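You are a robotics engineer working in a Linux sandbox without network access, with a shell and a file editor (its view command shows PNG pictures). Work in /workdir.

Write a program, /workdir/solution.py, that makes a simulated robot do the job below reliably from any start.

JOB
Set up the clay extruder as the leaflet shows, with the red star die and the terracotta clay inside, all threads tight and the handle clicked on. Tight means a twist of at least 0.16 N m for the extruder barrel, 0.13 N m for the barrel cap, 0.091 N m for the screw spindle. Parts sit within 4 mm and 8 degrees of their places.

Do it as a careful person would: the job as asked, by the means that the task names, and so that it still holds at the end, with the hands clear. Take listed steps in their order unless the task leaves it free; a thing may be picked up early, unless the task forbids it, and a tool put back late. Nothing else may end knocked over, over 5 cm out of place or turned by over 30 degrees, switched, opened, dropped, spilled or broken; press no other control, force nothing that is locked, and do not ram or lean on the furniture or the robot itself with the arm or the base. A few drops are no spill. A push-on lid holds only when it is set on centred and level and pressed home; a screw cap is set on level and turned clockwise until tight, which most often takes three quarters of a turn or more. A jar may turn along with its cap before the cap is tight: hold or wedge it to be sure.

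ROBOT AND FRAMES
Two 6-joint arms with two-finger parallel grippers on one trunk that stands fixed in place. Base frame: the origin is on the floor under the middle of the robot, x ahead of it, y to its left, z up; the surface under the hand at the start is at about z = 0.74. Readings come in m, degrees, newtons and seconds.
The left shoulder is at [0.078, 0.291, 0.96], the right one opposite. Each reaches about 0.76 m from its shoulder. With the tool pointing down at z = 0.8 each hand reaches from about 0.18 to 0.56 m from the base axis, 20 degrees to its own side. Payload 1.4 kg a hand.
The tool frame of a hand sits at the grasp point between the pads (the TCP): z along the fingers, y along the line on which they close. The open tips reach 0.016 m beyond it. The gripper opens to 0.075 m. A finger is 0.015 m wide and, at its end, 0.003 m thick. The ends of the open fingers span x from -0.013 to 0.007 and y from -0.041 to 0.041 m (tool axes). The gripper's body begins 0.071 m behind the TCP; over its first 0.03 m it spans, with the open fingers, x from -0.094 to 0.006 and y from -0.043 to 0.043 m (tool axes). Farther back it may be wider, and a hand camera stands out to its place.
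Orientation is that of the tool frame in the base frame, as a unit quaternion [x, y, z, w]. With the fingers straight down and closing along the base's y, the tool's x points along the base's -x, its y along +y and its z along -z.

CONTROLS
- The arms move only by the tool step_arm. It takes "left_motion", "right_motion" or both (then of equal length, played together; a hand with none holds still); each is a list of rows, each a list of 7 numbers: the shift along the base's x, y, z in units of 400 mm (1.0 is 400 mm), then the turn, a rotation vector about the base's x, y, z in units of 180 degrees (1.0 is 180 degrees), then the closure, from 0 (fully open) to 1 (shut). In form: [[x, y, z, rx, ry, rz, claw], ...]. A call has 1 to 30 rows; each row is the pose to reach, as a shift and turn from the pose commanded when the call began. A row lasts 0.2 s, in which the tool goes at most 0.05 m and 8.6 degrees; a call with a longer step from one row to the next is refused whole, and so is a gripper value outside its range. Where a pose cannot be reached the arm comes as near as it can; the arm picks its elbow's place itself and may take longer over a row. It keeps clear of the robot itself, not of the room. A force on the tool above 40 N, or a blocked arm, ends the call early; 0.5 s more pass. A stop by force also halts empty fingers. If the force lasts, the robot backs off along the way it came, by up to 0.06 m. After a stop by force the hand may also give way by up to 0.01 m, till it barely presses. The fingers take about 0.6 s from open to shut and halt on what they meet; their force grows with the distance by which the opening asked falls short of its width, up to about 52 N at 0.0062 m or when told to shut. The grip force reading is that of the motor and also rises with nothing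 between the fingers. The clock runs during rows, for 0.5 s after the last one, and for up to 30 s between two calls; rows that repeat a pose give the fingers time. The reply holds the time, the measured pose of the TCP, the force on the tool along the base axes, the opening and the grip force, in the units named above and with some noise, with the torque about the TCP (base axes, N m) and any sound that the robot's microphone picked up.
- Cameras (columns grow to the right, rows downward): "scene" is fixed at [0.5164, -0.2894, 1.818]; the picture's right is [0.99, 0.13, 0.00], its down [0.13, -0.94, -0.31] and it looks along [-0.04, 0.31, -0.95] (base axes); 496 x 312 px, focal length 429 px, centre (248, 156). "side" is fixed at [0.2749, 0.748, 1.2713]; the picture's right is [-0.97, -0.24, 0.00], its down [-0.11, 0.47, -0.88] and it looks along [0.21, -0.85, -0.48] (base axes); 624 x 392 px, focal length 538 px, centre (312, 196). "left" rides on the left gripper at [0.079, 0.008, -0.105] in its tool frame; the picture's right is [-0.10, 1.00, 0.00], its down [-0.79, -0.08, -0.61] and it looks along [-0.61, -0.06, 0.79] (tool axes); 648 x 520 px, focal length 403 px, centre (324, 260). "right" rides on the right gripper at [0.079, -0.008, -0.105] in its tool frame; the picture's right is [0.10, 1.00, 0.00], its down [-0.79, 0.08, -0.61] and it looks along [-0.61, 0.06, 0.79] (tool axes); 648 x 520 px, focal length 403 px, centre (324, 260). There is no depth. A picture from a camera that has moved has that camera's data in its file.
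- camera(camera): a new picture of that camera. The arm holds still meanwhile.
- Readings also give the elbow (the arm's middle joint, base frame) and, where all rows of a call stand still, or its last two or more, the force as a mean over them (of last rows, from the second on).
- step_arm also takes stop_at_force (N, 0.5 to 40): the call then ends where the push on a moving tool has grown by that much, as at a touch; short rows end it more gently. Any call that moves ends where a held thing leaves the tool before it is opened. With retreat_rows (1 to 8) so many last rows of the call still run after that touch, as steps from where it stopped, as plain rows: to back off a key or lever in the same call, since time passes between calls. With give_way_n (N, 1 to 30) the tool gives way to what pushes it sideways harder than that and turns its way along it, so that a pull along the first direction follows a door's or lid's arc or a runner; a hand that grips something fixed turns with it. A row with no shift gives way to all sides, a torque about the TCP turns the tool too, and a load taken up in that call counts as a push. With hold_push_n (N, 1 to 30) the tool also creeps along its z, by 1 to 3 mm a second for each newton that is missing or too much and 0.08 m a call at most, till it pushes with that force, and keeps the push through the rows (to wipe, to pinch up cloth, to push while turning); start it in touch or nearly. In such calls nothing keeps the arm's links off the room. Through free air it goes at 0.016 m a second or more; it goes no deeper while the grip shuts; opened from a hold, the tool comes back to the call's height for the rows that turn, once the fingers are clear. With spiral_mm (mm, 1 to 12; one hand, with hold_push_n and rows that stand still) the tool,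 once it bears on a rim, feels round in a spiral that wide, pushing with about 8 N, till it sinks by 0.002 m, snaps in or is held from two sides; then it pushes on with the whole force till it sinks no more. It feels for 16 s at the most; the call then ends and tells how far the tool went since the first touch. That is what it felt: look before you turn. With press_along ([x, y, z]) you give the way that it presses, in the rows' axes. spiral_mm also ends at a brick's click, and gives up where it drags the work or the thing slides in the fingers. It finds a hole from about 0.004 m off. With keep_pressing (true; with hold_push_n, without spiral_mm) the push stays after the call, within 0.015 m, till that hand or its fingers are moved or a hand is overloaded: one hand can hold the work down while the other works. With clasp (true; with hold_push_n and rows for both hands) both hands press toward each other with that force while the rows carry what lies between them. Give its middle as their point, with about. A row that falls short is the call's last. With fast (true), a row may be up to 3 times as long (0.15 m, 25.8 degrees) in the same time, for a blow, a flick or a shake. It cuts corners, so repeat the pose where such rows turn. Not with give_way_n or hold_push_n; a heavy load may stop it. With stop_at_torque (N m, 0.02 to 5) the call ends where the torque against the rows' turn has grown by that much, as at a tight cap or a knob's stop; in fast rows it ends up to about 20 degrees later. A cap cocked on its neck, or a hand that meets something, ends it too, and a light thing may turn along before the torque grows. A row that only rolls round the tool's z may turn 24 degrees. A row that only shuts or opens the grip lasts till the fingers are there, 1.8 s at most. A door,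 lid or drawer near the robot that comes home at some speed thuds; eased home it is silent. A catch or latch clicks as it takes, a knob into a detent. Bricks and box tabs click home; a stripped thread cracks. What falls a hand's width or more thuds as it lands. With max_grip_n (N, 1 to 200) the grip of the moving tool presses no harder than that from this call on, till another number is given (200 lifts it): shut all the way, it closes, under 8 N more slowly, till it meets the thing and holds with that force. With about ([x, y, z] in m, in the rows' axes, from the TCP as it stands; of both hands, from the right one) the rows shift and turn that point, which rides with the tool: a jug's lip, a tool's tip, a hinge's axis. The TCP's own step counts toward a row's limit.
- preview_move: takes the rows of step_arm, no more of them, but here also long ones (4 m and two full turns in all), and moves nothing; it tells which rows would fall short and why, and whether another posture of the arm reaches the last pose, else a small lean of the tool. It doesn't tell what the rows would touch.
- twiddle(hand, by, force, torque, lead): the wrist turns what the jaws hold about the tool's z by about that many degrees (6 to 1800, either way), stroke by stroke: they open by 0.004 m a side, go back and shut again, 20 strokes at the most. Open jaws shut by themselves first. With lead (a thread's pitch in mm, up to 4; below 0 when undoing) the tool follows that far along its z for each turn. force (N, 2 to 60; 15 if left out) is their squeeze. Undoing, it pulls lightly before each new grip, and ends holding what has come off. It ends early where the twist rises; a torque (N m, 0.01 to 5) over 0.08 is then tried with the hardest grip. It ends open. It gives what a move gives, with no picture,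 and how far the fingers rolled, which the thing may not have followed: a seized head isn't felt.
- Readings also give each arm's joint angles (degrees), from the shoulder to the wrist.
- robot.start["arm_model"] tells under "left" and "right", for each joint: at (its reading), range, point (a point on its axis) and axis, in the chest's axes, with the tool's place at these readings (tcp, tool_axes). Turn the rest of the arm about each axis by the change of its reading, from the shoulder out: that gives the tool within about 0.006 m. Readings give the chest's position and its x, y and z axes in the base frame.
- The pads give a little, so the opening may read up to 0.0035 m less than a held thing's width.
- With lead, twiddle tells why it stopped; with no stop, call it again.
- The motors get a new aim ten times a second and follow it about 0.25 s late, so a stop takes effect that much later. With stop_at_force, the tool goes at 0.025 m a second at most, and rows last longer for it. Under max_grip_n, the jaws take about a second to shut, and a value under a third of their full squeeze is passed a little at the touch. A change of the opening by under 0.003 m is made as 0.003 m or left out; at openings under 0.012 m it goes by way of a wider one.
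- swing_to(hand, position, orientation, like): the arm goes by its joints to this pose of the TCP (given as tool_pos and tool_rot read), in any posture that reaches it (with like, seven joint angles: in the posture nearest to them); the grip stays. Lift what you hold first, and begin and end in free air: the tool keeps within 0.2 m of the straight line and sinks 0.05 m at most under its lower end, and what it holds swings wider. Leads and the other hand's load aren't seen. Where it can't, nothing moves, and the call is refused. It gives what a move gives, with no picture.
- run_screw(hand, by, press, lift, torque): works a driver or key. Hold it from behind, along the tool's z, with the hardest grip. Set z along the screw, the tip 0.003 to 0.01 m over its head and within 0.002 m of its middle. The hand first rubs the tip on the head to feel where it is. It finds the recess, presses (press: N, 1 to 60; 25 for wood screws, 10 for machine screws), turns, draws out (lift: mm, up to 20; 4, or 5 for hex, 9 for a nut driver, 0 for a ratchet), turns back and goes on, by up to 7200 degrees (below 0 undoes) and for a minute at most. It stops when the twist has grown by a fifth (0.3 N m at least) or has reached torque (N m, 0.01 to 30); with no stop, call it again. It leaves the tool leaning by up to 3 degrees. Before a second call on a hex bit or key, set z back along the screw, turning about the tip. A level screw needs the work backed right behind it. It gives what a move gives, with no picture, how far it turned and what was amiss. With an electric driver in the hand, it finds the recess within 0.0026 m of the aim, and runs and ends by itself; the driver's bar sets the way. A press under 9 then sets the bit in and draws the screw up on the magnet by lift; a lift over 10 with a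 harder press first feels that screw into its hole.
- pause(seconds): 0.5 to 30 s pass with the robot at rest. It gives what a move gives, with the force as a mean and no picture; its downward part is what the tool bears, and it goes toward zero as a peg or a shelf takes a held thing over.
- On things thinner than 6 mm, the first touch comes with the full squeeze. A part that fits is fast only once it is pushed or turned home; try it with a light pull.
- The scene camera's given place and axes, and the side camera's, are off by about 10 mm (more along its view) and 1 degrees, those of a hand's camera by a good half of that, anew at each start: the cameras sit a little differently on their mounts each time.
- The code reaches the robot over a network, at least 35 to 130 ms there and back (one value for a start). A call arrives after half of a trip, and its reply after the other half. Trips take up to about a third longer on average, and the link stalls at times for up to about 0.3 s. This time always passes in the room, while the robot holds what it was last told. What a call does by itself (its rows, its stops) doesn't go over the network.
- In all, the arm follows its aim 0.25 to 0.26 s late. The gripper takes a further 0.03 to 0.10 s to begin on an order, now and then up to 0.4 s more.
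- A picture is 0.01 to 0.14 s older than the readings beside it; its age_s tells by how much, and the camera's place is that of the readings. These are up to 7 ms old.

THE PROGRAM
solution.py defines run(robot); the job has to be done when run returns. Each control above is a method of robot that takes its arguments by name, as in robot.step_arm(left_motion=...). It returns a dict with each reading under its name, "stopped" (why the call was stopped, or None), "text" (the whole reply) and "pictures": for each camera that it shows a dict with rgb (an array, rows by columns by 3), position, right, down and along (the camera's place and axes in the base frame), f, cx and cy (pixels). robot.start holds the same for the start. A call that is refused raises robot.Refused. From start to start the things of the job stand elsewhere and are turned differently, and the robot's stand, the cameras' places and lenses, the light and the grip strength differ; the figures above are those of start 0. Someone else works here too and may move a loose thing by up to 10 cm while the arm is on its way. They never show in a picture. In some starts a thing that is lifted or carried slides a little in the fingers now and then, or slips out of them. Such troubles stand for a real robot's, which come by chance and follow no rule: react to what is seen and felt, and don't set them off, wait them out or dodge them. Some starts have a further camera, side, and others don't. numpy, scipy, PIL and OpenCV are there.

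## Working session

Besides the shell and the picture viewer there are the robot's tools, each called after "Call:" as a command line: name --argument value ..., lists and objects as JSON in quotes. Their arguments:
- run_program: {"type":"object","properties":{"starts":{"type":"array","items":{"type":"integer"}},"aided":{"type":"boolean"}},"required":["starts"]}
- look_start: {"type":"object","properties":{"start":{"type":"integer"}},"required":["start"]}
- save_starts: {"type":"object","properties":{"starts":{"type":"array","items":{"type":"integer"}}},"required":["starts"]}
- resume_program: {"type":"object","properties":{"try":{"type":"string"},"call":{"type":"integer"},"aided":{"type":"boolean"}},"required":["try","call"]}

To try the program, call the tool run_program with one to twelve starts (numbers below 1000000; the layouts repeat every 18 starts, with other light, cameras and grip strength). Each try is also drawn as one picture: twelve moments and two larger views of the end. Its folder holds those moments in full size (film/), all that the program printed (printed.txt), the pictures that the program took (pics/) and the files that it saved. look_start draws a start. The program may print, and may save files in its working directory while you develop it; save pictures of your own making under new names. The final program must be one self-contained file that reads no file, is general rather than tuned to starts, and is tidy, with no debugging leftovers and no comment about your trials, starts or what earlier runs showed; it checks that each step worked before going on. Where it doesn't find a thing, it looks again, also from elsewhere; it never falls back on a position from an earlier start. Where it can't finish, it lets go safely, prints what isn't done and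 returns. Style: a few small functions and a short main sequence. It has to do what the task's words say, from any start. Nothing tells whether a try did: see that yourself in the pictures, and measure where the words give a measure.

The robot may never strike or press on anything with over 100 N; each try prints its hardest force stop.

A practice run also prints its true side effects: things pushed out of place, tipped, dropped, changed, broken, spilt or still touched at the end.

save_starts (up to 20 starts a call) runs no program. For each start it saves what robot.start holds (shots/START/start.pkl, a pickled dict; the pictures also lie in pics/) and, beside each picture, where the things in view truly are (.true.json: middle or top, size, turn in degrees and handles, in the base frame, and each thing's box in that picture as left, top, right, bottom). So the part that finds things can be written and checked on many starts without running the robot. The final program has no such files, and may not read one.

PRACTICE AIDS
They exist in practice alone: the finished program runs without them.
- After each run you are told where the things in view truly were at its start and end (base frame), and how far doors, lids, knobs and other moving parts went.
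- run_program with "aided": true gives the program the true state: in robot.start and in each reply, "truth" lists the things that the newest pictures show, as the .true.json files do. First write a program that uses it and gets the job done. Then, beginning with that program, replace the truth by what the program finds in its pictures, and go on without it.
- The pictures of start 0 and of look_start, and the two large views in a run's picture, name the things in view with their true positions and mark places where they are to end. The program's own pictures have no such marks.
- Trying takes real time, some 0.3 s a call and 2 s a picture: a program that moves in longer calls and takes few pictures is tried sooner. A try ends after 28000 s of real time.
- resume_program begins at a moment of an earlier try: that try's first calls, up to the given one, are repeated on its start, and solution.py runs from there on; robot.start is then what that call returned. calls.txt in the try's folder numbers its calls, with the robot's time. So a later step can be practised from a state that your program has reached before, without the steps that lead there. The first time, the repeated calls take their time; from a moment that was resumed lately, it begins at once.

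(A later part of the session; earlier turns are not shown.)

```bash
cd /workdir && cat src/a_geom.py src/b_arm.py src/c_view.py src/d_cal.py
```

```text
"""Sets up the clay extruder: die, barrel, clay, piston, cap, spindle and handle.

Lengths are in mm and angles in degrees; a pose is a 4 x 4 matrix in the base frame.
The left arm assembles. The right arm fetches far parts and watches from the side.
"""
import collections
import contextlib
import functools
import itertools
import math

import cv2
import numpy as np
from numpy.linalg import inv, norm
from scipy.spatial import ConvexHull, cKDTree
from scipy.spatial.transform import Rotation

TABLE = 740.0


class Setback(Exception):
    """A step did not work."""


# ---------------------------------------------------------------- poses and shapes

def frame(x=0.0, y=0.0, z=0.0, rx=0.0, ry=0.0, rz=0.0):
    """The pose with this shift and this rotation vector."""
    pose = np.eye(4)
    pose[:3, :3] = cv2.Rodrigues(np.radians([rx, ry, rz]))[0]
    pose[:3, 3] = x, y, z
    return pose


def apply(pose, points):
    return np.asarray(points) @ pose[:3, :3].T + pose[:3, 3]


def change(start, end):
    """The shift and the rotation vector, in base axes, from one pose to another."""
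    turn = Rotation.from_matrix(end[:3, :3] @ start[:3, :3].T).as_rotvec(degrees=True)
    return np.r_[end[:3, 3] - start[:3, 3], turn]


def changed(pose, step):
    moved = frame(0, 0, 0, *step[3:]) @ pose
    moved[:3, 3] = pose[:3, 3] + step[:3]
    return moved


def raised(pose, height):
    return frame(z=height) @ pose


def line(start, end, pace=30.0):
    """Poses along the straight way to end, at most pace mm or pace / 5 degrees apart."""
    step = change(start, end)
    count = math.ceil(max(norm(step[:3]), 5 * norm(step[3:]), 1e-6) / pace)
    return [changed(start, step * (i + 1) / count) for i in range(count)]


def pointing(yaw, pitch):
    """A tool that points down, pitched forward and then turned about the vertical."""
    return frame(rz=yaw) @ frame(ry=180 - pitch)


def heading(pose):
    """The yaw of a tool pose."""
    return math.degrees(math.atan2(-pose[0, 1], pose[1, 1]))


class Solid:
    """A convex body."""

    def __init__(self, points):
        hull = ConvexHull(np.array(points, float))
        self.corners = hull.points[hull.vertices]
        self.planes = np.unique(hull.equations.round(4), axis=0)

    def hides(self, eye, points, grow):
        """Whether the solid, grown a little, stands between the eye and each point."""
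        along = (points - eye) @ self.planes[:, :3].T
        reach = grow - self.planes[:, :3] @ eye - self.planes[:, 3]
        cuts = reach / np.where(abs(along) < 1e-9, 1e-9, along)
        enter = np.where(along < 0, cuts, 0).max(1)
        leave = np.where(along >= 0, cuts, 9).min(1)
        return (enter < leave) & (enter < 1 - 2 / norm(points - eye, axis=1))


def disc(radius, low, high, bevel=0.5, sides=48):
    rings = [(radius - bevel, low), (radius, low + bevel), (radius, high - bevel), (radius - bevel, high)]
    angles = np.arange(sides) * 2 * np.pi / sides
    return Solid([(r * math.cos(a), r * math.sin(a), z) for r, z in rings for a in angles])


def box(low, high, bevel=0.5):
    middle, half = np.add(high, low) / 2, np.subtract(high, low) / 2
    return Solid([middle + (half - bevel * (1 - axis)) * side
                  for side in itertools.product((-1, 1), repeat=3) for axis in np.eye(3)])


class Body:
    """Solids at a pose; tint is the range of their colour, if they have but one."""

    def __init__(self, solids, pose=None, tint=None):
        self.solids, self.pose, self.tint = list(solids), pose, tint

    @property
    def middle(self):
        corners = np.vstack([solid.corners for solid in self.solids])
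        return apply(self.pose, (corners.min(0) + corners.max(0)) / 2)

    def contour(self, view, spacing):
        """Points that the view sees on the solids' borders, each with the border's direction."""
        eye, found = apply(inv(self.pose), view.pose[:3, 3]), []
        for solid in self.solids:
            pixels = view.pixels(solid.corners, self.pose)
            ring = cv2.convexHull(pixels.astype(np.float32), returnPoints=False)[:, 0]
            marks = along_line(solid.corners[[*ring, ring[0]]], view, self.pose, spacing)
            for other in self.solids:
                if other is not solid:
                    marks = marks[~other.hides(eye, marks[:, :3], 0.4)]
            found.append(marks)
        return np.vstack(found)


class Fingers(Body):
    """The two fingers of a gripper, with the border that its own camera sees."""

    BORDER = [(-36.2, 1.25, -20), (-5.8, 0, 14.8), (6.8, 0, 14.8), (6.8, 2.8, 14.8), (6.8, 5.1, 2), (6.8, 6.1, -4),
              (6.8, 7.6, -12), (6.8, 13, -25)]

    def __init__(self, pose, gap):
        tip = [(x, y, z) for z, back, thick in ((15, -6, 3), (-4, -24, 7)) for x in (6, back) for y in (0, thick)]
        shank = tip[4:] + [(x, y, z) for z in (-55, -75) for x in (6, -75) for y in (0, 32)]
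        self.sides = [np.array([1, side, 1]) for side in (1, -1)]
        self.aside = np.array([0, gap / 2, 0])
        super().__init__([Solid((piece + self.aside) * side) for piece in (tip, shank) for side in self.sides], pose)

    def contour(self, view, spacing):
        return np.vstack([along_line(((self.BORDER + self.aside) * side)[::side[1]], view, self.pose, spacing)
                          for side in self.sides])


def along_line(corners, view, pose, spacing):
    """Rows of (point, normal in the picture), spacing pixels apart along a polyline."""
    sides = np.diff(view.pixels(corners, pose), axis=0)
    lengths = norm(sides, axis=1)
    marks = np.arange(spacing / 2, min(lengths.sum(), 4000), spacing)
    k = np.searchsorted(lengths.cumsum(), marks)
    left = ((lengths.cumsum()[k] - marks) / lengths[k])[:, None]
    return np.c_[corners[k] * left + corners[k + 1] * (1 - left), sides[k, ::-1] * [1, -1] / lengths[k, None]]


# ---------------------------------------------------------------- arms

JOINT_LOW = np.array([-148, -88, 2, -88, 2, -118.0])
JOINT_HIGH = np.array([173, 118, 175, 88, 178, 118.0])
FRICTION = np.array([0.45, 1.2, 1.0, 1.05, 0.9, 0.9])     # by which a moving link trails its aim
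SAG = np.array([0, -0.1, -0.25, 0, 0, 0])
STIFFNESS = np.array([1.4, 1.4, 1.4, 0.7, 0.175, 0.175])    # N m for each degree
UPPER_ARM, FOREARM, WRIST, HAND = 264.0, (245.0, 60.0), 74.0, (44.0, 0.0, 166.3)
OPEN = 75.0


def links(sign, q, errors=np.zeros((6, 3))):
    """The poses of an arm's six links and of its tool; sign is 1 for the left arm, -1 for the right."""
    places = errors + [(60, 300 * sign, 960), (20, 0, 0), (0, 0, UPPER_ARM), (FOREARM[0], 0, FOREARM[1]),
                       (WRIST, 0, 0), (0, 0, 0)]
    turns = [(0, 0, -sign * q[0]), (0, q[1], 0), (0, q[2] - 90, 0), (0, q[3], 0),
             (0, 0, sign * (q[4] - 90)), (-sign * q[5], 0, 0)]
    steps = [frame(*place, *turn) for place, turn in zip(places, turns)] + [frame(HAND[2], 0, -HAND[0], ry=90)]
    return list(itertools.accumulate(steps, np.matmul))


def angles(sign, pose):
    """The joint angles for a tool pose. Out of reach, the elbow comes out stretched."""
    x, y, z = apply(pose, np.negative(HAND)) - (60, 300 * sign, 960)
    azimuth = math.degrees(math.atan2(y, x))
    tool = frame(rz=-azimuth)[:3, :3] @ pose[:3, :3]
    pitch = (math.degrees(math.atan2(-tool[2, 2], tool[0, 2])) + 90) % 360 - 90
    side = math.degrees(math.asin(max(-1, min(1, tool[1, 2]))))
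    out = math.hypot(x, y) - 20 - WRIST * math.cos(math.radians(pitch))
    up = z + WRIST * math.sin(math.radians(pitch))
    lower = math.hypot(*FOREARM)
    span = min(max(math.hypot(out, up), 50), UPPER_ARM + lower - 0.01)
    lean = math.acos((UPPER_ARM**2 + span**2 - lower**2) / (2 * UPPER_ARM * span))
    bend = math.acos((UPPER_ARM**2 + lower**2 - span**2) / (2 * UPPER_ARM * lower))
    shoulder = math.degrees(math.atan2(out, up) - lean)
    elbow = 180 - math.degrees(bend - math.atan2(FOREARM[1], FOREARM[0]))
    rest = (frame(ry=pitch) @ frame(rz=side) @ frame(ry=90))[:3, :3].T @ tool
    roll = math.degrees(math.atan2(rest[1, 0], rest[0, 0]))
    return np.array([-sign * azimuth, shoulder, elbow, pitch + 90 - shoulder - elbow, 90 + sign * side, -sign * roll])


def camera_pose(picture):
    u, _, vt = np.linalg.svd(np.transpose([picture["right"], picture["down"], picture["along"]]))
    pose = frame(*np.multiply(picture["position"], 1000))
    pose[:3, :3] = u @ vt
    return pose


class Arm:
    """An arm that moves in true coordinates: its calibration and its friction are allowed for."""

    def __init__(self, robot, side):
        self.robot, self.side, self.sign = robot, side, 1 if side == "left" else -1
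        self.zero, self.errors, self.calibrated, self.stopped = np.zeros(6), np.zeros((6, 3)), False, False
        self.snaps, self.green = 0, np.float32([0.3, 0.2, 4.4])
        self.take(robot.start)
        self.aim, self.load, self.claw = self.joints.copy(), np.zeros(6), 0.0
        self.leads = np.array([SAG + FRICTION, SAG - FRICTION])
        self.drawn_mount = inv(links(self.sign, self.joints)[-1]) @ camera_pose(robot.start["pictures"][side])
        self.mount = self.drawn_mount
        self.home = self.joints_for(frame(270, 400 * self.sign, 980) @ pointing(10 * self.sign, 0))

    def take(self, reply):
        read = frame(*np.multiply(reply[self.side + "_tool_pos"], 1000))
        read[:3, :3] = Rotation.from_quat(reply[self.side + "_tool_rot"]).as_matrix()
        self.joints, self.gap, self.reply = angles(self.sign, read), 1000 * reply[self.side + "_finger_gap"], reply
        self.snaps += "snap" in reply["text"]

    def tool_at(self, joints):
        return links(self.sign, joints + self.zero, self.errors)[-1]

    @property
    def pose(self):
        return self.tool_at(self.joints)

    def joints_for(self, pose):
        q = angles(self.sign, pose)
        for _ in range(2):
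            q = angles(self.sign, pose @ inv(links(self.sign, q, self.errors)[-1]) @ links(self.sign, q)[-1])
        return q - self.zero

    def off_trunk(self, pose):
        """How far the hand's camera and its back stay from the robot's own shoulders and plinth."""
        camera, back = apply(pose, [self.mount[:3, 3], (-80, 0, -84)])
        plinth = [math.hypot(max(x - 187, 0), max(z - 865, 0)) - radius for (x, _, z), radius in ((camera, 12), (back, 47))]
        return min(*plinth, math.hypot(camera[0] - 60, max(abs(camera[1]) - 300, 0)) - 105)

    def slack(self, pose):
        """By about how many degrees a tool pose stays off the joints' ends, a stretched elbow and the trunk."""
        q = angles(self.sign, pose) - self.zero
        q = self.joints_for(pose) if 15 < q[2] + self.zero[2] < 60 else q
        return min(*q - JOINT_LOW, *JOINT_HIGH - q, 0.3 * (q[2] + min(self.zero[2], 0) - 19), self.off_trunk(pose) / 3)

    def send(self, aims, claws, **options):
        """Plays one row for each set of aimed joint angles."""
        start = links(self.sign, self.aim)[-1]
        rows = [[*(change(start, links(self.sign, q)[-1]) / [400, 400, 400, 180, 180, 180]).tolist(), claw]
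                for q, claw in zip(aims, claws)]
        reply = self.robot.step_arm(**{self.side + "_motion": rows}, **options)
        self.aim = np.array(aims[-1])
        return reply

    def spaced(self, aims):
        """The aims, with as many between them as the longest step of a row calls for."""
        rows = []
        for a, b in zip([self.aim, *aims], aims):
            count, excess = 1, 2
            while excess > 1:
                poses = [links(self.sign, q)[-1] for q in np.linspace(a, b, count + 1)]
                excess = max(max(norm(step[:3]) / 48, norm(step[3:]) / 8.4) for step in map(change, poses, poses[1:]))
                count = math.ceil(count * max(excess, 1))
            rows += list(np.linspace(a, b, count + 1)[1:])
        return rows

    def leads_at(self, q):
        """By how far the joints must be aimed ahead either way; the shoulder's friction grows with the reach."""
        reach = norm(apply(links(self.sign, q)[5], (60, 0, 0))[:2] - (60, 300 * self.sign))
        return self.leads * [1, (reach + 30) / 430, 1, 1, 1, 1]

    def follow(self, way, rest=1, free=True, gap=None, push=0.0, **options):
        """Takes the links through these joint angles, aiming ahead by friction; False if stopped.

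        With gap the fingers go there first. With push the tool bears straight down with that force.
        After a move in free air the aim is eased, and the friction is learned from what was missed.
        """
        if way and self.stopped:
            self.rest_here()
        aims, last, run, claw = [], self.joints, np.zeros(6), self.claw
        lead = self.aim - self.load - last
        if gap is not None:
            aims = [last + self.leads.mean(0)] * 2 if self.load.any() else []
            self.claw, self.load = float(1 - gap / OPEN), np.zeros(6)
        waiting = len(self.spaced(aims))
        aims += [aims[-1] if aims else self.aim] * (gap is not None)
        if push and not self.load.any():
            aims += [last + lead + share * push * self.give(last) for share in (0.5, 1)]
        for q in way:
            step = q - last
            run = np.where((step * run >= 0) | (abs(step) < 0.1), run + step, step)
            wanted = np.select([run > 0.05, run < -0.05], self.leads_at(q), lead)
            self.load = push * self.give(q) if push else np.zeros(6)
            if abs(wanted - lead).max() > 0.5:
                aims.append(last + wanted + self.load)
            aims.append(q + wanted + self.load)
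            last, lead = q, wanted
        aims += aims[-1:] * (rest + free) + [last + self.leads.mean(0)] * free
        aims = self.spaced(list(np.clip(aims, JOINT_LOW + 0.3, JOINT_HIGH - 0.3)))
        claws, short = [claw] * waiting + [self.claw] * (len(aims) - waiting), False
        for i in range(0, len(aims), 30):
            self.take(self.send(aims[i:i + 30], claws[i:i + 30], **options))
            short |= "out of reach" in self.reply["text"]
            if self.hindrance():
                break
        missed = last - self.joints
        LOG(self.side, 'missed', missed, 'run', np.clip(run, -9, 9).round(1))
        if short or self.hindrance():
            LOG(self.side, 'STOPPED', self.hindrance(), [l for l in self.reply['text'].split('\n') if 'out of reach' in l])
            self.aim, self.load, self.stopped = self.joints, np.zeros(6), True
            return not self.hindrance() and abs(missed).max() < 4
        if free and abs(missed).max() < 2.5:
            self.leads += np.clip(0.5 * missed, -0.4, 0.4) * [run > 0.05, run < -0.05]
        return True

    def hindrance(self):
        """What the last reply tells of a stop or of an arm that touched something."""
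        return self.reply["stopped"] or "; ".join(note for note in self.reply["text"].split("\n") if "leant on" in note)

    def rest_here(self):
        """Makes the present pose the commanded one; after a stop the command is not known."""
< truncated lines 324-416 >
... for c in (cool, warm, light)])
        self.colours = [c - green for c, green in zip((cool, warm, light), arm.green)]
        self.off_green = np.clip(np.hypot(*self.colours[:2]) / 0.2, 0, 1)
        self.shades = rgb @ np.float32([[1 / 3, -2, 0], [1 / 3, 2, 2], [1 / 3, 0, -2]])

    def locate(self):
        """Places a hand camera by its arm's present calibration."""
        self.own_fingers.pose = self.arm.tool_at(self.joints)
        self.pose = self.own_fingers.pose @ self.arm.mount

    def pixels(self, points, pose=np.eye(4)):
        seen = apply(inv(self.pose) @ pose, points)
        return seen[..., :2] / np.maximum(seen[..., 2:], 1) * self.focus + self.centre

    def shows(self, pixels, border=4):
        return ((pixels > border) & (pixels < self.size - 1 - border)).all(-1)

    def likeness(self, tint):
        """How well each pixel suits a tint: the ranges of coolness, warmth and lightness."""
        if tint is None:
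            return self.off_green
        beyond = sum(np.maximum(np.maximum(low - c, c - high), 0) for c, (low, high) in zip(self.colours, tint))
        return self.off_green * np.clip(1 - beyond / 0.15, 0, 1)

    def clear_of(self, bodies, margin):
        """1 at the pixels that lie that many pixels or more from these bodies and from the gripper, else 0."""
        mask = np.ones(self.size[::-1], np.float32)
        mask[int(0.85 * self.size[1]):] = 0
        for body in [self.own_fingers, *bodies]:
            for solid in body.solids:
                hull = cv2.convexHull(self.pixels(solid.corners, body.pose).clip(-5000, 5000).astype(np.int32))
                cv2.polylines(cv2.fillConvexPoly(mask, hull, 0), [hull], True, 0, 2 * margin)
        return mask

    def outline(self, body, spacing=3.0):
        """The points of the body that lie on its visible outline, and their normals in the picture."""
        marks = body.contour(self, spacing)
        marks = marks[self.shows(self.pixels(marks[:, :3], body.pose))]
        for screen in self.screens:
            if screen is not body:
                eye = apply(inv(screen.pose), self.pose[:3, 3])
                for solid in screen.solids:
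                    marks = marks[~solid.hides(eye, apply(inv(screen.pose) @ body.pose, marks[:, :3]), 1.2)]
        return marks[:, :3], marks[:, 3:]

    def thinned_outline(self, body, spacing=3.0):
        """The outline with its long straight stretches thinned out, lest they outweigh the ends."""
        points, normals = self.outline(body, spacing)
        alike = (normals @ normals.T > 0.99).sum(1)
        kept = np.diff(np.floor(np.cumsum(np.minimum(8 / alike, 1))), prepend=0) > 0
        return points[kept], normals[kept]

    def edges(self, body, reach):
        """For points of the outline the nearest edge across it: (points, normals, pixels, weights)."""
        points, normals = self.thinned_outline(body)
        pixels = self.pixels(points, body.pose)
        if not len(points):
            return points, normals, pixels, np.zeros(0)
        steps = np.arange(-2 * reach - 1, 2 * reach + 1.01, 0.5)
        across = pixels[:, None] + steps[:, None] * normals[:, None]
        along = (normals[:, ::-1] * [1, -1])[:, None]
        profile = sum(sample(self.shades, across + k * along) for k in (-1, 0, 1)) / 3
        slope = norm(profile[:, 2:] - profile[:, :-2], axis=2) / (profile[..., 0].mean(1, keepdims=True) + 50)
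        peaks = (slope[:, 1:-1] >= slope[:, :-2]) & (slope[:, 1:-1] > slope[:, 2:])
        inside, outside = (sample(self.off_green, across[:, 2:-2] + k * normals[:, None]) for k in (-2, 3))
        merit = np.minimum(slope[:, 1:-1], 0.08) * peaks * np.exp(-0.5 * (steps[2:-2] / reach) ** 2)
        merit *= 0.15 + np.maximum(inside - outside, 0)
        best = merit.argmax(1)
        before, top, after = (slope[np.arange(len(best)), best + k] for k in range(3))
        offsets = steps[best + 2] + 0.25 * (before - after) / np.minimum(before - 2 * top + after, -1e-6) * merit.any(1)
        return points, normals, pixels + offsets[:, None] * normals, np.clip((top - 0.015) / 0.05, 0, 1) * merit.any(1)

    def misses(self, body, edges):
        points, normals, pixels, _ = edges
        return ((self.pixels(points, body.pose) - pixels) * normals).sum(1)

    def slide(self, body, poses, reach):
        """Of these poses and the picture shifts, takes what lays the body best on its colour: (merit, shift)."""
        band = max(3, 5 * self.focus / norm(poses[0][:3, 3] - self.pose[:3, 3])) if body.tint else 3
        inner = cv2.GaussianBlur(self.likeness(body.tint), (0, 0), band / 2.2)
        outer = (inner + cv2.GaussianBlur(self.off_green, (0, 0), band / 2.2)) / 2
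        shifts = np.mgrid[-reach:reach:band / 1.5, -reach:reach:band / 1.5].reshape(2, -1).T
        best = (0.0, np.zeros(2), poses[0])
        for body.pose in poses:
            points, normals = self.outline(body, 1.6 * band)
            eye = apply(inv(body.pose), self.pose[:3, 3])
            rim = ~np.any([solid.hides(eye, 2 * points - eye, -0.5) for solid in body.solids], 0) | (not body.tint)
            if rim.sum() > 5:
                pixels, normals = self.pixels(points[rim], body.pose) + shifts[:, None], normals[rim]
                merit = (sample(inner, pixels - band * normals) - sample(outer, pixels + band * normals)).mean(1)
                if merit.max() > best[0]:
                    best = (merit.max(), shifts[merit.argmax()], body.pose)
        body.pose = best[2]
        return best[:2]

    def turn_onto(self, body, reach):
        """Turns the camera so that the body's outline lies on the border of the green; gives the merit."""
        merit, shift = self.slide(body, [body.pose], reach)
        self.pose = self.pose @ frame(0, 0, 0, *np.degrees([shift[1], -shift[0], 0]) / self.focus)
        return merit

    def shift_onto(self, body, poses, reach):
        """Puts the body at the best of these poses, shifted by up to reach mm to where it shows; gives the merit."""
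        merit, shift = self.slide(body, poses, reach * self.focus / norm(poses[0][:3, 3] - self.pose[:3, 3]))
        ray = self.pose[:3, :3] @ np.r_[(self.pixels(body.middle) + shift - self.centre) / self.focus, 1]
        way = body.middle - self.pose[:3, 3]
        body.pose = frame(*ray * way[2] / ray[2] - way) @ body.pose
        return merit

    def grain(self, blur):
        """The direction of the edges round each pixel, as a vector of twice their angle."""
        dx, dy = (cv2.Sobel(self.shades, -1, *order) / (self.shades[..., :1] + 50) for order in ((1, 0), (0, 1)))
        doubled = np.dstack([(dx * dx - dy * dy).sum(2), (2 * dx * dy).sum(2)])
        return cv2.GaussianBlur(doubled / ((dx * dx + dy * dy).sum(2, keepdims=True) + 0.1), (0, 0), blur)

    def with_grain(self, grain, body, shifts):
        """How well the body's outline runs along the grain after each of these shifts."""
        points, normals = self.thinned_outline(body, 6)
        if not len(points):
            return np.zeros(len(shifts))
        pixels = self.pixels(apply(body.pose, points) + shifts[:, None])
        doubled = np.c_[normals[:, 0] ** 2 - normals[:, 1] ** 2, 2 * normals.prod(1)]
        return ((sample(grain, pixels) * doubled).sum(2) * self.shows(pixels)).sum(1) / max(len(points), 15)

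    def lay_onto(self, body, poses, reach):
        """Puts the body at the pose, shifted along the table by up to reach mm, whose outline runs best along edges."""
        grain, step = self.grain(4), 4.8 * norm(poses[0][:3, 3] - self.pose[:3, 3]) / self.focus
        shifts = np.mgrid[-reach:reach:step, -reach:reach:step, :1].reshape(3, -1).T
        fits = []
        for body.pose in poses:
            merit = self.with_grain(grain, body, shifts)
            fits.append((merit.max(), frame(*shifts[merit.argmax()]) @ body.pose))
        body.pose = max(fits, key=lambda fit: fit[0])[1]


def best_views(views, body, count):
    """The nearest and steepest of the views in which nothing hides the body."""
    def worth(view):
        way = body.middle - view.pose[:3, 3]
        return (len(view.outline(body)[0]) / max(len(body.contour(view, 3)), 1)) ** 4 * -way[2] / norm(way) ** 2
    return [view for view in sorted(views, key=worth, reverse=True)[:count] if worth(view) > 3e-4]


def sample(image, pixels):
    return cv2.remap(image, pixels.astype(np.float32), None, cv2.INTER_LINEAR, borderMode=cv2.BORDER_REPLICATE)


def solve(misses, x, spread, scale, rounds=2):
    """Robust least squares for x, which is expected to be 0 give or take spread."""
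    for _ in range(rounds):
        now = misses(x)
        slopes = np.array([(misses(x + step * 1e-3) - now) * 1e3 for step in np.diag(spread)])
        weighted = slopes / (1 + (now / scale) ** 2)
        x = x - spread * np.linalg.solve(weighted @ slopes.T + np.eye(len(x)), weighted @ now + x / spread)
    return x


def track(pairs, arrange, spread, start=None, reaches=(5, 3, 2, 1.5, 1)):
    """Finds the x for which arrange(x) lays each (view, body) on its edges; gives the shares that fit."""
    spread = np.maximum(spread, 1e-4)
    x = np.zeros(len(spread)) if start is None else np.array(start, float)
    for reach in reaches:
        arrange(x)
        edges = [view.edges(body, reach) for view, body in pairs]

        def misses(x):
            arrange(x)
            return np.concatenate([view.misses(body, e) * e[3] for (view, body), e in zip(pairs, edges)])
        x = solve(misses, x, spread, reach / 2)
    arrange(x)
    return [((abs(view.misses(body, e)) < 1) & (e[3] > 0.2)).sum() / max(len(e[3]), 15)
            for (view, body), e in zip(pairs, edges)]


def share_on_edges(view, body):
    """The share of the body's outline that lies on edges as it stands."""
    return track([(view, body)], lambda x: None, [1], reaches=(1.5,))[0]


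def nudging(*groups):
    """An arrange function that shifts and turns the things of each (pivot pose, things...) by six numbers of x."""
    before = {thing: thing.pose for _, *things in groups for thing in things}

    def arrange(x):
        for thing, thing.pose in before.items():
            for (pivot, *things), step in zip(groups, np.reshape(x, (-1, 6))):
                if thing in things:
                    thing.pose = pivot @ frame(*step) @ inv(pivot) @ thing.pose
    return arrange


def best_fit(view, body, guesses, pivot, spread):
    """Tracks the body from the first pose and, unless that fits well, from the others; gives the share that fits."""
    fits = []
    for body.pose in guesses:
        share = track([(view, body)], nudging((pivot, body)), spread, reaches=(8, 5, 3, 2, 1.5, 1))[0]
        fits.append((share - 0.1 * bool(fits) - norm(change(guesses[0], body.pose)) / 150, share, body.pose))
        if share > 0.8:
            break
    _, share, body.pose = max(fits, key=lambda fit: fit[0])
    LOG('  fit', getattr(body, 'name', 'tower'), [round(float(fit[1]), 2) for fit in fits], change(guesses[0], body.pose).round(1))
    return share


# ---------------------------------------------------------------- calibration

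STAND = [box((-50, -65, 1.6), (55, 65, 15.7), 0.7), box((-28.1, -32.1, 45.6), (30, 32.1, 51.9)),
         disc(16.75, 51.9, 65.9, 0.7), box((-18, 26, 15.7), (27, 32, 45.6)), box((-18, -32, 15.7), (27, -26, 45.6))]


def fit_mount(view):
    """Finds how the hand camera sits on its gripper from the outline of the open fingers."""
    arm = view.arm

    def arrange(x):
        arm.mount = arm.drawn_mount @ frame(*x)
        view.locate()
    guesses = []
    for depth in range(-21, 22, 3):
        arrange([0, 0, depth])
        merit, shift = view.slide(view.own_fingers, [view.own_fingers.pose], 54)
        guesses.append((merit, [*(-shift / view.focus * (135 - depth)), depth, 0, 0, 0]))
    return track([(view, view.own_fingers)], arrange, [5, 5, 6, 0.3, 0.3, 0.4], max(guesses)[1])[0] > 0.75


def fit_camera(view, stand, reach):
    """Corrects the view's pose by the outline of the stand; gives the share of the outline that fits."""
    start, results = view.pose, []
    for depth, turn in itertools.product((0, -12, 12), (0, -4, 4)):
        view.pose = stand.pose @ frame(rz=turn) @ inv(stand.pose) @ start @ frame(z=depth)
        results.append((view.turn_onto(stand, reach), view.pose))
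    view.pose = max(results, key=lambda result: result[0])[1]
    return track([(view, stand)], nudging((stand.pose, view)), [8, 8, 8, 2, 2, 2], reaches=(6, 4, 3, 2, 1.5, 1, 1))[0]


def spread_out(candidates, count):
    """That many of the joint postures, as unlike each other as can be, in an order with short ways."""
    chosen = candidates[:1]
    while len(chosen) < min(count, len(candidates)):
        chosen.append(max(candidates, key=lambda q: min(norm(q - other) for other in chosen)))
    order = [chosen.pop(0)]
    while chosen:
        order.append(chosen.pop(int(np.argmin([norm(q - order[-1]) for q in chosen]))))
    return order


def views_round(arm, target):
    """Pictures of the target from several sides."""
    postures = []
    for distance in (300, 240, 380, 450, 520):
        poses = [arm.eye_on(target, arm.bearing(target) + yaw, pitch, distance)
                 for yaw in (0, -25, 25, -50, 50) for pitch in (10, -8, 25, 38)]
        if distance < 400 or len(postures) < 10:
            postures += [arm.joints_for(pose) for pose in poses if pose[2, 3] > TABLE + 135 and arm.slack(pose) > 8]
    for q in spread_out(postures, 9):
        arm.play([q])
        yield arm.look()


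def calibrate(arm, stand, views, stand_spread):
    """Fits the arm's zeros, link errors and camera mount, and the stand's place, to pictures of the stand."""
    mount, place, sights = arm.mount, stand.pose, []
    spread = np.r_[[0.6] * 3, [2.5] * 3, 12, 8, 4, [2] * 15, [0.7] * 3, [0.3] * 3, stand_spread]

    def misses(x):
        arm.zero, arm.errors, arm.mount = x[:6], x[6:24].reshape(6, 3), frame(*x[24:30]) @ mount
        stand.pose = place @ frame(x[30], x[31], rz=x[32])
        return np.ravel([change(stand.pose, arm.tool_at(q) @ arm.mount @ sight) / np.repeat([0.6, 0.14], 3)
                         for q, sight in sights])
    x, error = np.zeros(len(spread)), 0
    for view in itertools.chain(best_views(views, stand, 2), views_round(arm, stand.middle)):
        view.locate()
        share = fit_camera(view, stand, 30 if sights else 80)
        LOG(arm.side, 'stand view', round(share, 2))
        if share > 0.66:
            sights.append((view.joints, inv(view.pose) @ stand.pose))
            x = solve(misses, solve(misses, x, spread, 100, 1), spread, 3, 1)
            error = np.median(abs(misses(x)))
    LOG(arm.side, 'calibrated', len(sights), round(error, 2), arm.zero, stand.pose[:3, 3], round(heading(stand.pose), 1))
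    arm.calibrated = len(sights) > 3 and error < 3
    if not arm.calibrated:
        arm.zero, arm.errors = np.zeros(6), np.zeros((6, 3))
        raise Setback(f"the {arm.side} arm could not be calibrated")
```

```bash
cd /workdir && cat src/e_parts.py src/f_room.py src/g_plan.py
```

```text
# ---------------------------------------------------------------- parts

# Tints: the ranges of coolness, warmth and lightness, as measured against the table.
RED, TERRACOTTA = ((-3, -0.6), (-0.3, 0.12), (-3, 3)), ((-1.15, -0.65), (0.25, 0.8), (-3, 3))
YELLOW, BLACK = ((-0.7, -0.2), (0.45, 3), (-3, 3)), ((-0.45, -0.1), (-0.35, 0.05), (-3, -0.3))
STEEL, CREAM = ((-0.4, 0), (-0.3, 0.05), (-3, 3)), ((-0.4, -0.15), (-0.2, 0.05), (-0.2, 3))

# twist: by how much a squeeze there can turn the part; roll: 90 if the fingers close along the part's z
Hold = collections.namedtuple("Hold", "x z width twist roll", defaults=[0])
Thread = collections.namedtuple("Thread", "lead pitch hold twist")   # pitch, hold: of the grasp; twist: tight, in N m


class Part(Body):
    """A part. Its frame has the origin in the middle of its lower end, and z upward as it is built in.

    tilts: the ways it can lie on the table, the first as it comes and the others after a fall.
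    holds: where it can be gripped, the first for building.
    pinch: the point of the tool that goes there. force: of the grip. entry, landing, seat: how high over
    the table its lower end is when it meets the rim, when it has gone in, and when it is home.
    """

    def __init__(self, name, solids, tint, tilts, holds, pinch, force, heights, thread=None):
        super().__init__(solids, tint=tint)
        self.name, self.holds, self.pinch, self.force, self.thread = name, holds, np.array(pinch, float), force, thread
        self.entry, self.landing, self.seat = heights
        self.travel, self.opening = (self.landing - 5, self.entry + 25), holds[0].width + 22
        corners = np.vstack([solid.corners for solid in solids])
        self.height, self.radius = corners[:, 2].max(), norm(corners[:, :2], axis=1).max()
        self.round = np.ptp(corners[:, 0]) < 1.2 * np.ptp(corners[:, 1])
        self.even, self.fallen = len(solids) == 1, False   # even: the outline is the same at both ends
        self.holds += [Hold(0, self.height / 2, self.height, 35, 90)] * bool(self.height < 50)
        self.rests = [self.grounded(frame(0, 0, 0, *tilt, 0) @ frame(z=-self.height / 2)) for tilt in tilts]
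        self.points = filling(solids)
        self.state, self.holder, self.held, self.width, self.origin = "loose", None, None, holds[0].width, None
        self.pitch, self.yaw, self.level = 0.0, 0.0, self.landing

    def grounded(self, pose):
        """The pose, raised or lowered so that the part touches the table."""
        return raised(pose, TABLE - min(apply(pose, solid.corners)[:, 2].min() for solid in self.solids))

    def turned(self, pose, yaw):
        """The pose, turned about the vertical through the part's middle."""
        middle = apply(pose, (0, 0, self.height / 2))
        return frame(*middle, rz=yaw) @ frame(*-middle) @ pose

    def flipped(self, pose):
        return pose @ frame(z=self.height, ry=180)

    def turnings(self, pose, step):
        """The pose turned in all the ways whose outlines differ, step degrees apart."""
        stands = abs(pose[2, 2]) > 0.7
        half = 90 if stands or self.even else 180
        return [pose] if stands and self.round else [self.turned(pose, yaw) for yaw in range(-half, half, step)]

    def lyings(self, spot, step):
        """The poses in which it can lie at that spot of the table."""
        rests = self.rests if self.fallen else self.rests[:1]
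        return [pose for rest in rests for pose in self.turnings(frame(*spot) @ rest, step)]

    def grasp(self, pitch, hold=None):
        """The tool's pose in the part's frame when it grips there."""
        hold = hold or self.holds[0]
        return frame(hold.x, 0, hold.z, rx=hold.roll) @ pointing(0, pitch) @ frame(*-self.pinch)


def filling(solids, step=4.0):
    """Points that fill the solids."""
    found = []
    for solid in solids:
        low, high = solid.corners.min(0), solid.corners.max(0)
        axes = [np.linspace(a + 0.5, b - 0.5, math.ceil((b - a) / step) + 1) for a, b in zip(low, high)]
        grid = np.stack(np.meshgrid(*axes), -1).reshape(-1, 3)
        found.append(grid[(grid @ solid.planes[:, :3].T + solid.planes[:, 3]).max(1) < 1])
    return np.vstack(found)


def kit():
    """The parts in the leaflet's order. The handle's last tilt is one from which it topples onto its hub."""
    ends = [(0, 0), (0, 90)]
    return [
        Part("die", [disc(12.8, 0, 13, 0.6)], RED, ends, [Hold(0, 9.5, 25.6, 20)], (2, 0, 12), 20, (66, 61.7, 61.7)),
        Part("barrel", [disc(21.3, 0, 22.3), disc(15, 22.3, 95, 1.4)], STEEL, [(0, 95), (0, 0)],
             [Hold(0, z, 30, 35) for z in (56, 78)], (0, 0, 6), 45, (66, 62.5, 56.7), Thread(2, 45, Hold(0, 70, 30, 0), 0.16)),
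        Part("clay", [disc(10, 0, 49.5, 1.5)], TERRACOTTA, ends, [Hold(0, 39, 20, 20)], (1, 0, 10), 5, (152, 130, 75)),
        Part("piston", [disc(10.7, 0, 22, 1.2)], YELLOW, ends, [Hold(0, 17.5, 21.4, 20)], (2, 0, 12), 20, (152, 143, 125)),
        Part("cap", [disc(19.4, 0, 22)], BLACK, ends + [(0, -90)], [Hold(0, z, 38.8, 20) for z in (12, 7)], (1, 0, 9), 45,
             (152, 148, 142), Thread(2, 45, None, 0.13)),
        Part("spindle", [disc(3.8, 0, 51.5, 1.8), disc(13.2, 51.5, 67, 1), disc(4, 67, 79, 1.8)], STEEL, [(0, 90)],
             [Hold(0, 59, 26, 20), Hold(0, 33, 7.6, 50), Hold(0, 15, 7.6, 50)], (0, 0, 9), 45, (164, 160.3, 148.4),
             Thread(3, 55, None, 0.091)),
        Part("handle", [disc(11.5, 0, 12), box((-42, -11, 12), (42, 11, 24), 2.3)], YELLOW, [(0, 0), (0, 180), (90, 0), (0, 80)],
             [Hold(0, 17, 22, 50), Hold(-22, 17, 22, 50), Hold(0, 11, 23, 50)], (1, 0, 10), 45, (227.4, 218, 216)),
    ]


# ---------------------------------------------------------------- clearance and ways

def finger_balls(gap):
    """Rows of (x, y, z, radius) that cover the fingers, in the tool frame."""
    balls = []
    for z, thick in ((13, 3), (7, 4), (0, 5.5), (-9, 7), (-20, 11), (-35, 19), (-52, 28)):
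        radius = thick / 2 + 0.5
        for x in np.linspace(7 - radius, 0.88 * z - 19 + radius, 3 if z > 5 else 5):
            balls += [(x, side * (gap + thick) / 2, z, radius) for side in (1, -1)]
    return np.array(balls)


BODY_BALLS = np.array([(x, y, -84, 15) for x in (-8, -32, -56, -80) for y in (-36, -12, 12, 36)]
                      + [(-44, 0, z, 33) for z in (-115, -140, -170, -200)]
                      + [(x, 0, -115, 9) for x in (0, 15, 30, 45, 60)] + [(82, y, -110, 17) for y in (-8, 8)])


def placed(pose, balls):
    return np.c_[apply(pose, balls[:, :3]), balls[:, 3]]


def hand_balls(pose, gap):
    return placed(pose, np.vstack([finger_balls(gap), BODY_BALLS]))


def arm_balls(arm, q):
    """Balls along the arm from the shoulder to the wrist, and over the motor that stands out there."""
    poses = links(arm.sign, q + arm.zero, arm.errors)
    joints = [pose[:3, 3] for pose in poses[1:5]] + [apply(poses[3], (WRIST, 0, 55))]
    return np.vstack([np.c_[np.linspace(a, b, 8), [45] * 8] for a, b in zip(joints, joints[1:])])


def whole_arm(arm, pose):
    return np.vstack([hand_balls(pose, arm.gap), arm_balls(arm, arm.joints_for(pose))])


def skin(balls):
    """Points on the surface of the balls."""
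    return np.vstack([balls[:, :3] + balls[:, 3:] * side for side in np.vstack([np.eye(3), -np.eye(3)])])


class Room:
    """What stands in the way, as points."""

    def __init__(self, clouds):
        self.tree = cKDTree(np.vstack(clouds))

    def clearance(self, balls, enough=40.0):
        gaps = self.tree.query(balls[:, :3], distance_upper_bound=enough + balls[:, 3].max())[0] - balls[:, 3]
        return min(gaps.min(), enough)


def travel(arm, goal, room, load=None, gap=None):
    """Takes the tool, and the part it holds, to the goal by the shortest way that keeps clear."""
    cargo = np.zeros((0, 4)) if load is None else np.c_[apply(load.held, load.points[::5]), [3] * len(load.points[::5])]
    carried = np.vstack([finger_balls(gap or arm.gap), BODY_BALLS, cargo])

    def clearance(q):
        pose = arm.tool_at(q)
        balls = np.vstack([placed(pose, carried), arm_balls(arm, q)])
        return min(room.clearance(balls), (balls[:, 2] - balls[:, 3]).min() - TABLE, 2 * arm.off_trunk(pose) + 20)

    def detours(pose):
        back = frame(rz=arm.bearing(pose[:3, 3]))[:3, 0]
        stops = [frame(*(-pull * back + (0, 0, lift))) @ pose
                 for lift, pull in ((50, 0), (50, 70), (110, 30), (100, 130), (180, 90))]
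        return [()] + [(arm.joints_for(stop),) for stop in stops if arm.slack(stop) > 1]
    start, end = arm.joints, arm.joints_for(goal)
    if arm.slack(goal) < -1:
        raise Setback(f"the {arm.side} arm cannot reach that far")
    routes = [(*out, *middle, *into, end) for out in detours(arm.pose) for into in detours(goal)
              for middle in ((), (arm.home,))]
    routes.sort(key=lambda route: norm(np.diff([start, *route], axis=0), axis=1).sum() + 5 * len(route))
    ends = [(arm.tool_at(q)[:3, 3], clearance(q) - 3) for q in (start, end)]

    @functools.cache
    def lack(a, b):
        """By how much a leg comes too close; the room it needs grows with the distance from the two ends."""
        way = np.linspace(a, b, 3 + int(math.dist(a, b) / 3))
        return max(min(35, *(least + 0.3 * norm(arm.tool_at(q)[:3, 3] - place) for place, least in ends)) - clearance(q)
                   for q in way)
    best = (math.inf, None)
    for route in routes:
        stops = [tuple(q) for q in (start, *route)]
        if best[0] > 0 and all(lack(a, b) < best[0] - 1 for a, b in zip(stops, stops[1:])):
            best = (max(map(lack, stops, stops[1:])), route)
    LOG('  travel', arm.side, len(best[1]), round(best[0], 1), [round(float(least)) for _, least in ends])
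    arm.play(list(np.repeat(best[1], 2, 0)[:-1]), gap=gap)


# ---------------------------------------------------------------- choosing grasps

PITCHES = sorted({*range(-135, 136, 15), *range(25, 56, 5), -130, -55, -50, -40, 130, 140})
RISE = 45.0   # a part is approached from this far above

Grasp = collections.namedtuple("Grasp", "mark pitch hold gap pose")   # pose: of the part, once it is squeezed
NO_GRASP = Grasp(0, 0, None, 0, None)


def rating(arm, pose, gap, room):
    """How good a tool pose at the table is: above 0 it can be used, and 1 is ample."""
    marks = [(arm.slack(pose) - 1) / 10]
    if min(marks) > 0:
        balls = hand_balls(pose, gap)
        low = balls[:, 2] - balls[:, 3] - TABLE
        marks += [(low.min() - 2) * 5, (low[-len(BODY_BALLS):].min() - 4) / 12]
    if min(marks) > 0:
        marks += [(min(room.clearance(balls + (0, 0, up, 0)) for up in (0, 15, 30)) - 2) / 12]
    if min(marks) > 0:
        marks += [(room.clearance(arm_balls(arm, arm.joints_for(pose))) - 5) / 20, (arm.slack(raised(pose, RISE)) - 1) / 10]
    return min(1.0, *marks)


def grips(part):
    """The (pitch, hold) pairs at which the fingers close on nothing but the hold."""
    def fouls(pitch, hold):
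        x, y, z = apply(inv(part.grasp(pitch, hold)), part.points).T
        return ((x < 10) & (x > 0.88 * z - 22) & (z < 19) & ((abs(y) > hold.width / 2 + 0.8) | (z < -64))).any()
    return [(pitch, hold) for hold in part.holds for pitch in PITCHES if not fouls(pitch, hold)]


def grasps(arm, part, pose, room, choices, plain=False):
    """The best grasp for each (pitch, hold) of the part at that pose; plain leaves out the slanted ones."""
    free = part.round and abs(pose[2, 2]) > 0.7
    spins = range(0, 360, 30 if plain else 10) if free else (0, 180) if plain or not part.round else range(0, 360, 15)
    ends = [pose, part.flipped(pose)] if part.even and not part.thread and not free else [pose]
    alike, own, best = [end @ frame(rz=spin) for end in ends for spin in spins], Room([apply(pose, part.points)]), {}
    for (pitch, hold), twist in itertools.product(choices, (0,) if free or plain else (0, -20, 20, -35, 35, -50, 50)):
        gap = min(OPEN, (hold.width + 20 * abs(math.sin(math.radians(twist)))) / math.cos(math.radians(twist)) + 17)
        hand = part.grasp(pitch, hold)
        for spun in alike if abs(twist) <= hold.twist else ():
            if (spun @ hand)[2, 2] > -0.55:
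                continue
            middle = apply(spun, (hold.x, 0, hold.z))
            turned = frame(*middle, rz=twist) @ frame(*-middle) @ spun
            tool = turned @ hand
            askew = abs((heading(tool) - arm.bearing(middle) + 180) % 360 - 180)
            worth = (1 - abs(twist) / 70) * (1 - abs(tool[2, 1])) * (1 - askew / 2000) * (1 if hold is part.holds[0] else 0.7)
            so_far = best.get((pitch, hold), NO_GRASP).mark
            mark = worth > so_far and worth * rating(arm, tool, gap, room)
            if mark > so_far and twist:
                swing = room.clearance(np.c_[apply(turned, part.points[::5]), [2] * len(part.points[::5])])
                mark *= min(1, max(swing / 8, 0.3), own.clearance(hand_balls(tool, gap)) / 5)
            if mark > so_far:
                best[pitch, hold] = Grasp(mark, pitch, hold, gap, turned)
    return best


def turning_range(arm, axis, grasp, heights, span=110):
    """The least and the greatest yaw, at most span apart, at which a grasp reaches these heights on the axis."""
    ahead = round(arm.bearing(axis))
    yaws = [yaw for yaw in range(ahead - 55, ahead + 56, 5)
            if all(arm.slack(frame(*axis + (0, 0, z), rz=yaw) @ grasp) > 5 for z in heights)]
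    if not yaws:
        return None
    spare = max(yaws[-1] - yaws[0] - span, 0) / 2
    return yaws[0] + spare, yaws[-1] - spare


def building_grips(cell, part):
    """The (pitch, hold) pairs with which the left hand can build the part in, and how well each suits that."""
    suits, room = {}, cell.room(without=part)
    for pitch, hold in grips(part):
        hand = part.grasp(pitch, hold)
        yaws = hold is part.holds[0] and 25 <= pitch <= 90 and turning_range(cell.left, cell.axis, hand, part.travel)
        if yaws:
            tool = cell.on_axis(part.landing, np.mean(yaws)) @ hand
            body = placed(tool, BODY_BALLS)
            clear = min(room.clearance(body), (body[:, 2] - body[:, 3]).min() - TABLE)
            ample = min(1, np.ptp(yaws) / (80 if part.thread else 30), clear / 12, cell.left.slack(tool) / 11)
            suits[pitch, hold] = ample - pitch / 2000 - max(pitch - 60, 0) / 250
    return {grip: suit for grip, suit in suits.items() if suit > 0}


def building_grasp(cell, part, pose, room, suits, plain=False):
    options = grasps(cell.left, part, pose, room, suits, plain).items()
    return max([grasp._replace(mark=grasp.mark * suits[grip]) for grip, grasp in options], key=lambda grasp: grasp.mark,
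               default=NO_GRASP)


def staging(cell, part, room, suits):
    """How to lay the part where the left hand can take it well: (mark, arm, grasp, new pose)."""
    takes = {arm: grasps(arm, part, part.pose, room, grips(part)) for arm in (cell.left, cell.right)}
    spots = [(x, y) for x in range(320, 541, 40) for y in range(-120, 441, 40)]
    reach = max(part.radius, part.height / 2)
    spare = {spot: room.clearance(np.array([[*spot, TABLE + 10, reach]]), 60) for spot in spots}
    spots.sort(key=lambda spot: norm(np.subtract(spot, (370, part.middle[1] / 2 + 30))) / 6 - spare[spot])
    ideal = max((grasp.mark for take in takes.values() for grasp in take.values()), default=0)
    best = (0, None, None, None)
    for spot in [spot for spot in spots if spare[spot] > 20][:14]:
        for pose in part.lyings(spot, 30) if best[0] < 0.85 * ideal else ():
            then = building_grasp(cell, part, pose, room, suits, True).mark
            for arm, take in takes.items():
                choices = [grip for grip in take if take[grip].mark * then > best[0] / 0.95]
                for grip, put in grasps(arm, part, pose, room, choices, True).items():
                    mark = take[grip].mark * min(put.mark / (1 if put.hold is part.holds[0] else 0.7), then)
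                    if mark > best[0]:
                        best = (mark, arm, take[grip], put.pose)
    return best
```

```bash
cd /workdir && sed -n 150,243p src/b_arm.py; sed -n 1,30p src/c_view.py
```

```text
            self.take(self.send(aims[i:i + 30], claws[i:i + 30], **options))
            short |= "out of reach" in self.reply["text"]
            if self.hindrance():
                break
        missed = last - self.joints
        LOG(self.side, 'missed', missed, 'run', np.clip(run, -9, 9).round(1))
        if short or self.hindrance():
            LOG(self.side, 'STOPPED', self.hindrance(), [l for l in self.reply['text'].split('\n') if 'out of reach' in l])
            self.aim, self.load, self.stopped = self.joints, np.zeros(6), True
            return not self.hindrance() and abs(missed).max() < 4
        if free and abs(missed).max() < 2.5:
            self.leads += np.clip(0.5 * missed, -0.4, 0.4) * [run > 0.05, run < -0.05]
        return True

    def hindrance(self):
        """What the last reply tells of a stop or of an arm that touched something."""
        return self.reply["stopped"] or "; ".join(note for note in self.reply["text"].split("\n") if "leant on" in note)

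    def rest_here(self):
        """Makes the present pose the commanded one; after a stop the command is not known."""
        self.aim, self.stopped = self.joints, False
        with contextlib.suppress(self.robot.Refused):
            self.take(self.robot.swing_to(hand=self.side, position=self.reply[self.side + "_tool_pos"],
                                          orientation=self.reply[self.side + "_tool_rot"],
                                          like=self.reply[self.side + "_joint angles"]))

    def straight(self, *poses, pace=30.0):
        return [self.joints_for(pose) for a, b in zip((self.pose,) + poses, poses) for pose in line(a, b, pace)]

    def play(self, way, **options):
        if not self.follow(way, **options):
            raise Setback(self.hindrance() or f"the {self.side} arm fell short")

    def move(self, *poses, pace=30.0, **options):
        self.play(self.straight(*poses, pace=pace), **options)

    def slopes(self, point, q=None):
        """How a degree at each joint shifts and turns the tool's point; one column for each joint."""
        q = self.joints if q is None else q
        here = self.tool_at(q) @ frame(*point)
        return np.transpose([change(here, self.tool_at(q + step) @ frame(*point)) for step in np.eye(6)])

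    def give(self, q):
        """By how far each joint is aimed past its place for each newton of downward push."""
        return -self.slopes((0, 0, 8), q)[2] * np.degrees(0.001) / STIFFNESS

    def settle(self, pose, point=(0, 0, 0), within=1.0, hover=0.0, tries=5):
        """Brings the tool's point to where the pose puts it, moving only joints that are worth their scatter.

        With hover it stays that much higher, where the shoulder alone can lower it to the place.
        """
        for _ in range(tries):
            slopes, weights = self.slopes(point), np.diag([1, 1, 0.3 if hover else 0.6, 0.5, 0.5, 0.3])
            sink = slopes[:, 1] / slopes[2, 1]
            weights[:2, 2] = -sink[:2] * bool(hover)
            miss = weights @ (change(self.pose @ frame(*point), pose @ frame(*point)) + hover * sink)
            LOG('settle', miss, round(norm(miss), 2))
            if norm(miss[:3]) < within and norm(miss[3:]) < 1:
                break
            options = []
            for used in list(itertools.product((0, 1), repeat=6))[1:]:
                moving = weights @ slopes * used
                step = np.linalg.solve(moving.T @ moving + 0.01 * np.eye(6), moving.T @ miss)
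                step /= max(1, abs(step).max() / 4)
                options.append((norm(miss - moving @ step) ** 2 + norm(0.2 * moving) ** 2, step))
            self.play([self.joints + min(options, key=lambda option: option[0])[1]])

    def sink(self, depth, point=(0, 0, 0), **options):
        """Lowers the tool's point by the shoulder alone, which keeps it from swaying."""
        step = np.eye(6)[1] * -depth / self.slopes(point)[2, 1]
        return self.follow(list(np.linspace(self.joints, self.joints + step, 2 + int(abs(depth) / 3))[1:]), **options)

    def back_off(self, distance, lift):
        """Draws the hand back along its fingers and lifts it, as far as the arm reaches."""
        poses = [self.pose @ frame(z=-0.6 * distance), raised(self.pose @ frame(z=-distance), lift)]
        self.follow(self.straight(*[pose for pose in poses if self.slack(pose) > -1]))

    def grip(self, gap, force=200):
        """Opens to gap; 0 shuts the fingers with that force."""
        self.follow([], free=False, gap=gap, max_grip_n=force)

    def look(self):
        return View(self.robot.camera(camera=self.side)["pictures"][self.side], self)

    def eye_on(self, target, yaw, pitch, distance, aside=14.0):
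        """The tool pose from which the camera sees target at that distance, clear of the fingertips."""
        pose = pointing(yaw, pitch)
        seen = apply(self.mount @ frame(rx=aside), (0, 0, distance))
        return frame(*(np.array(target) - apply(pose, seen))) @ pose

    def bearing(self, point):
        return math.degrees(math.atan2(point[1] - 300 * self.sign, point[0] - 60))


# ---------------------------------------------------------------- pictures and outline fitting

class View:
    """A picture, its camera's pose, and its colours as measured against the table's green."""

    def __init__(self, picture, arm):
        self.focus, self.centre = picture["f"], np.array([picture["cx"], picture["cy"]]) - 0.5
        self.arm, self.joints = arm, angles(arm.sign, camera_pose(picture) @ inv(arm.drawn_mount))
        self.own_fingers = Fingers(None, arm.gap)
        self.screens = [self.own_fingers]
        self.locate()
        rgb = cv2.GaussianBlur(picture["rgb"].astype(np.float32), (0, 0), 0.7)
        self.rgb = picture["rgb"]
        self.size = np.array(rgb.shape[1::-1])
        red, green, blue = np.log(rgb + 12).transpose(2, 0, 1)
        cool, warm, light = green - red, green - blue, (red + green + blue) / 3
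        table = (cool > 0.12) & (cool < 0.45) & (warm > 0.05) & (warm < 0.45)
        if table.mean() > 0.15:
            arm.green = np.float32([np.median(c[table]) for c in (cool, warm, light)])
        self.colours = [c - green for c, green in zip((cool, warm, light), arm.green)]
        self.off_green = np.clip(np.hypot(*self.colours[:2]) / 0.2, 0, 1)
        self.shades = rgb @ np.float32([[1 / 3, -2, 0], [1 / 3, 2, 2], [1 / 3, 0, -2]])

    def locate(self):
        """Places a hand camera by its arm's present calibration."""
        self.own_fingers.pose = self.arm.tool_at(self.joints)
        self.pose = self.own_fingers.pose @ self.arm.mount

    def pixels(self, points, pose=np.eye(4)):
        seen = apply(inv(self.pose) @ pose, points)
```

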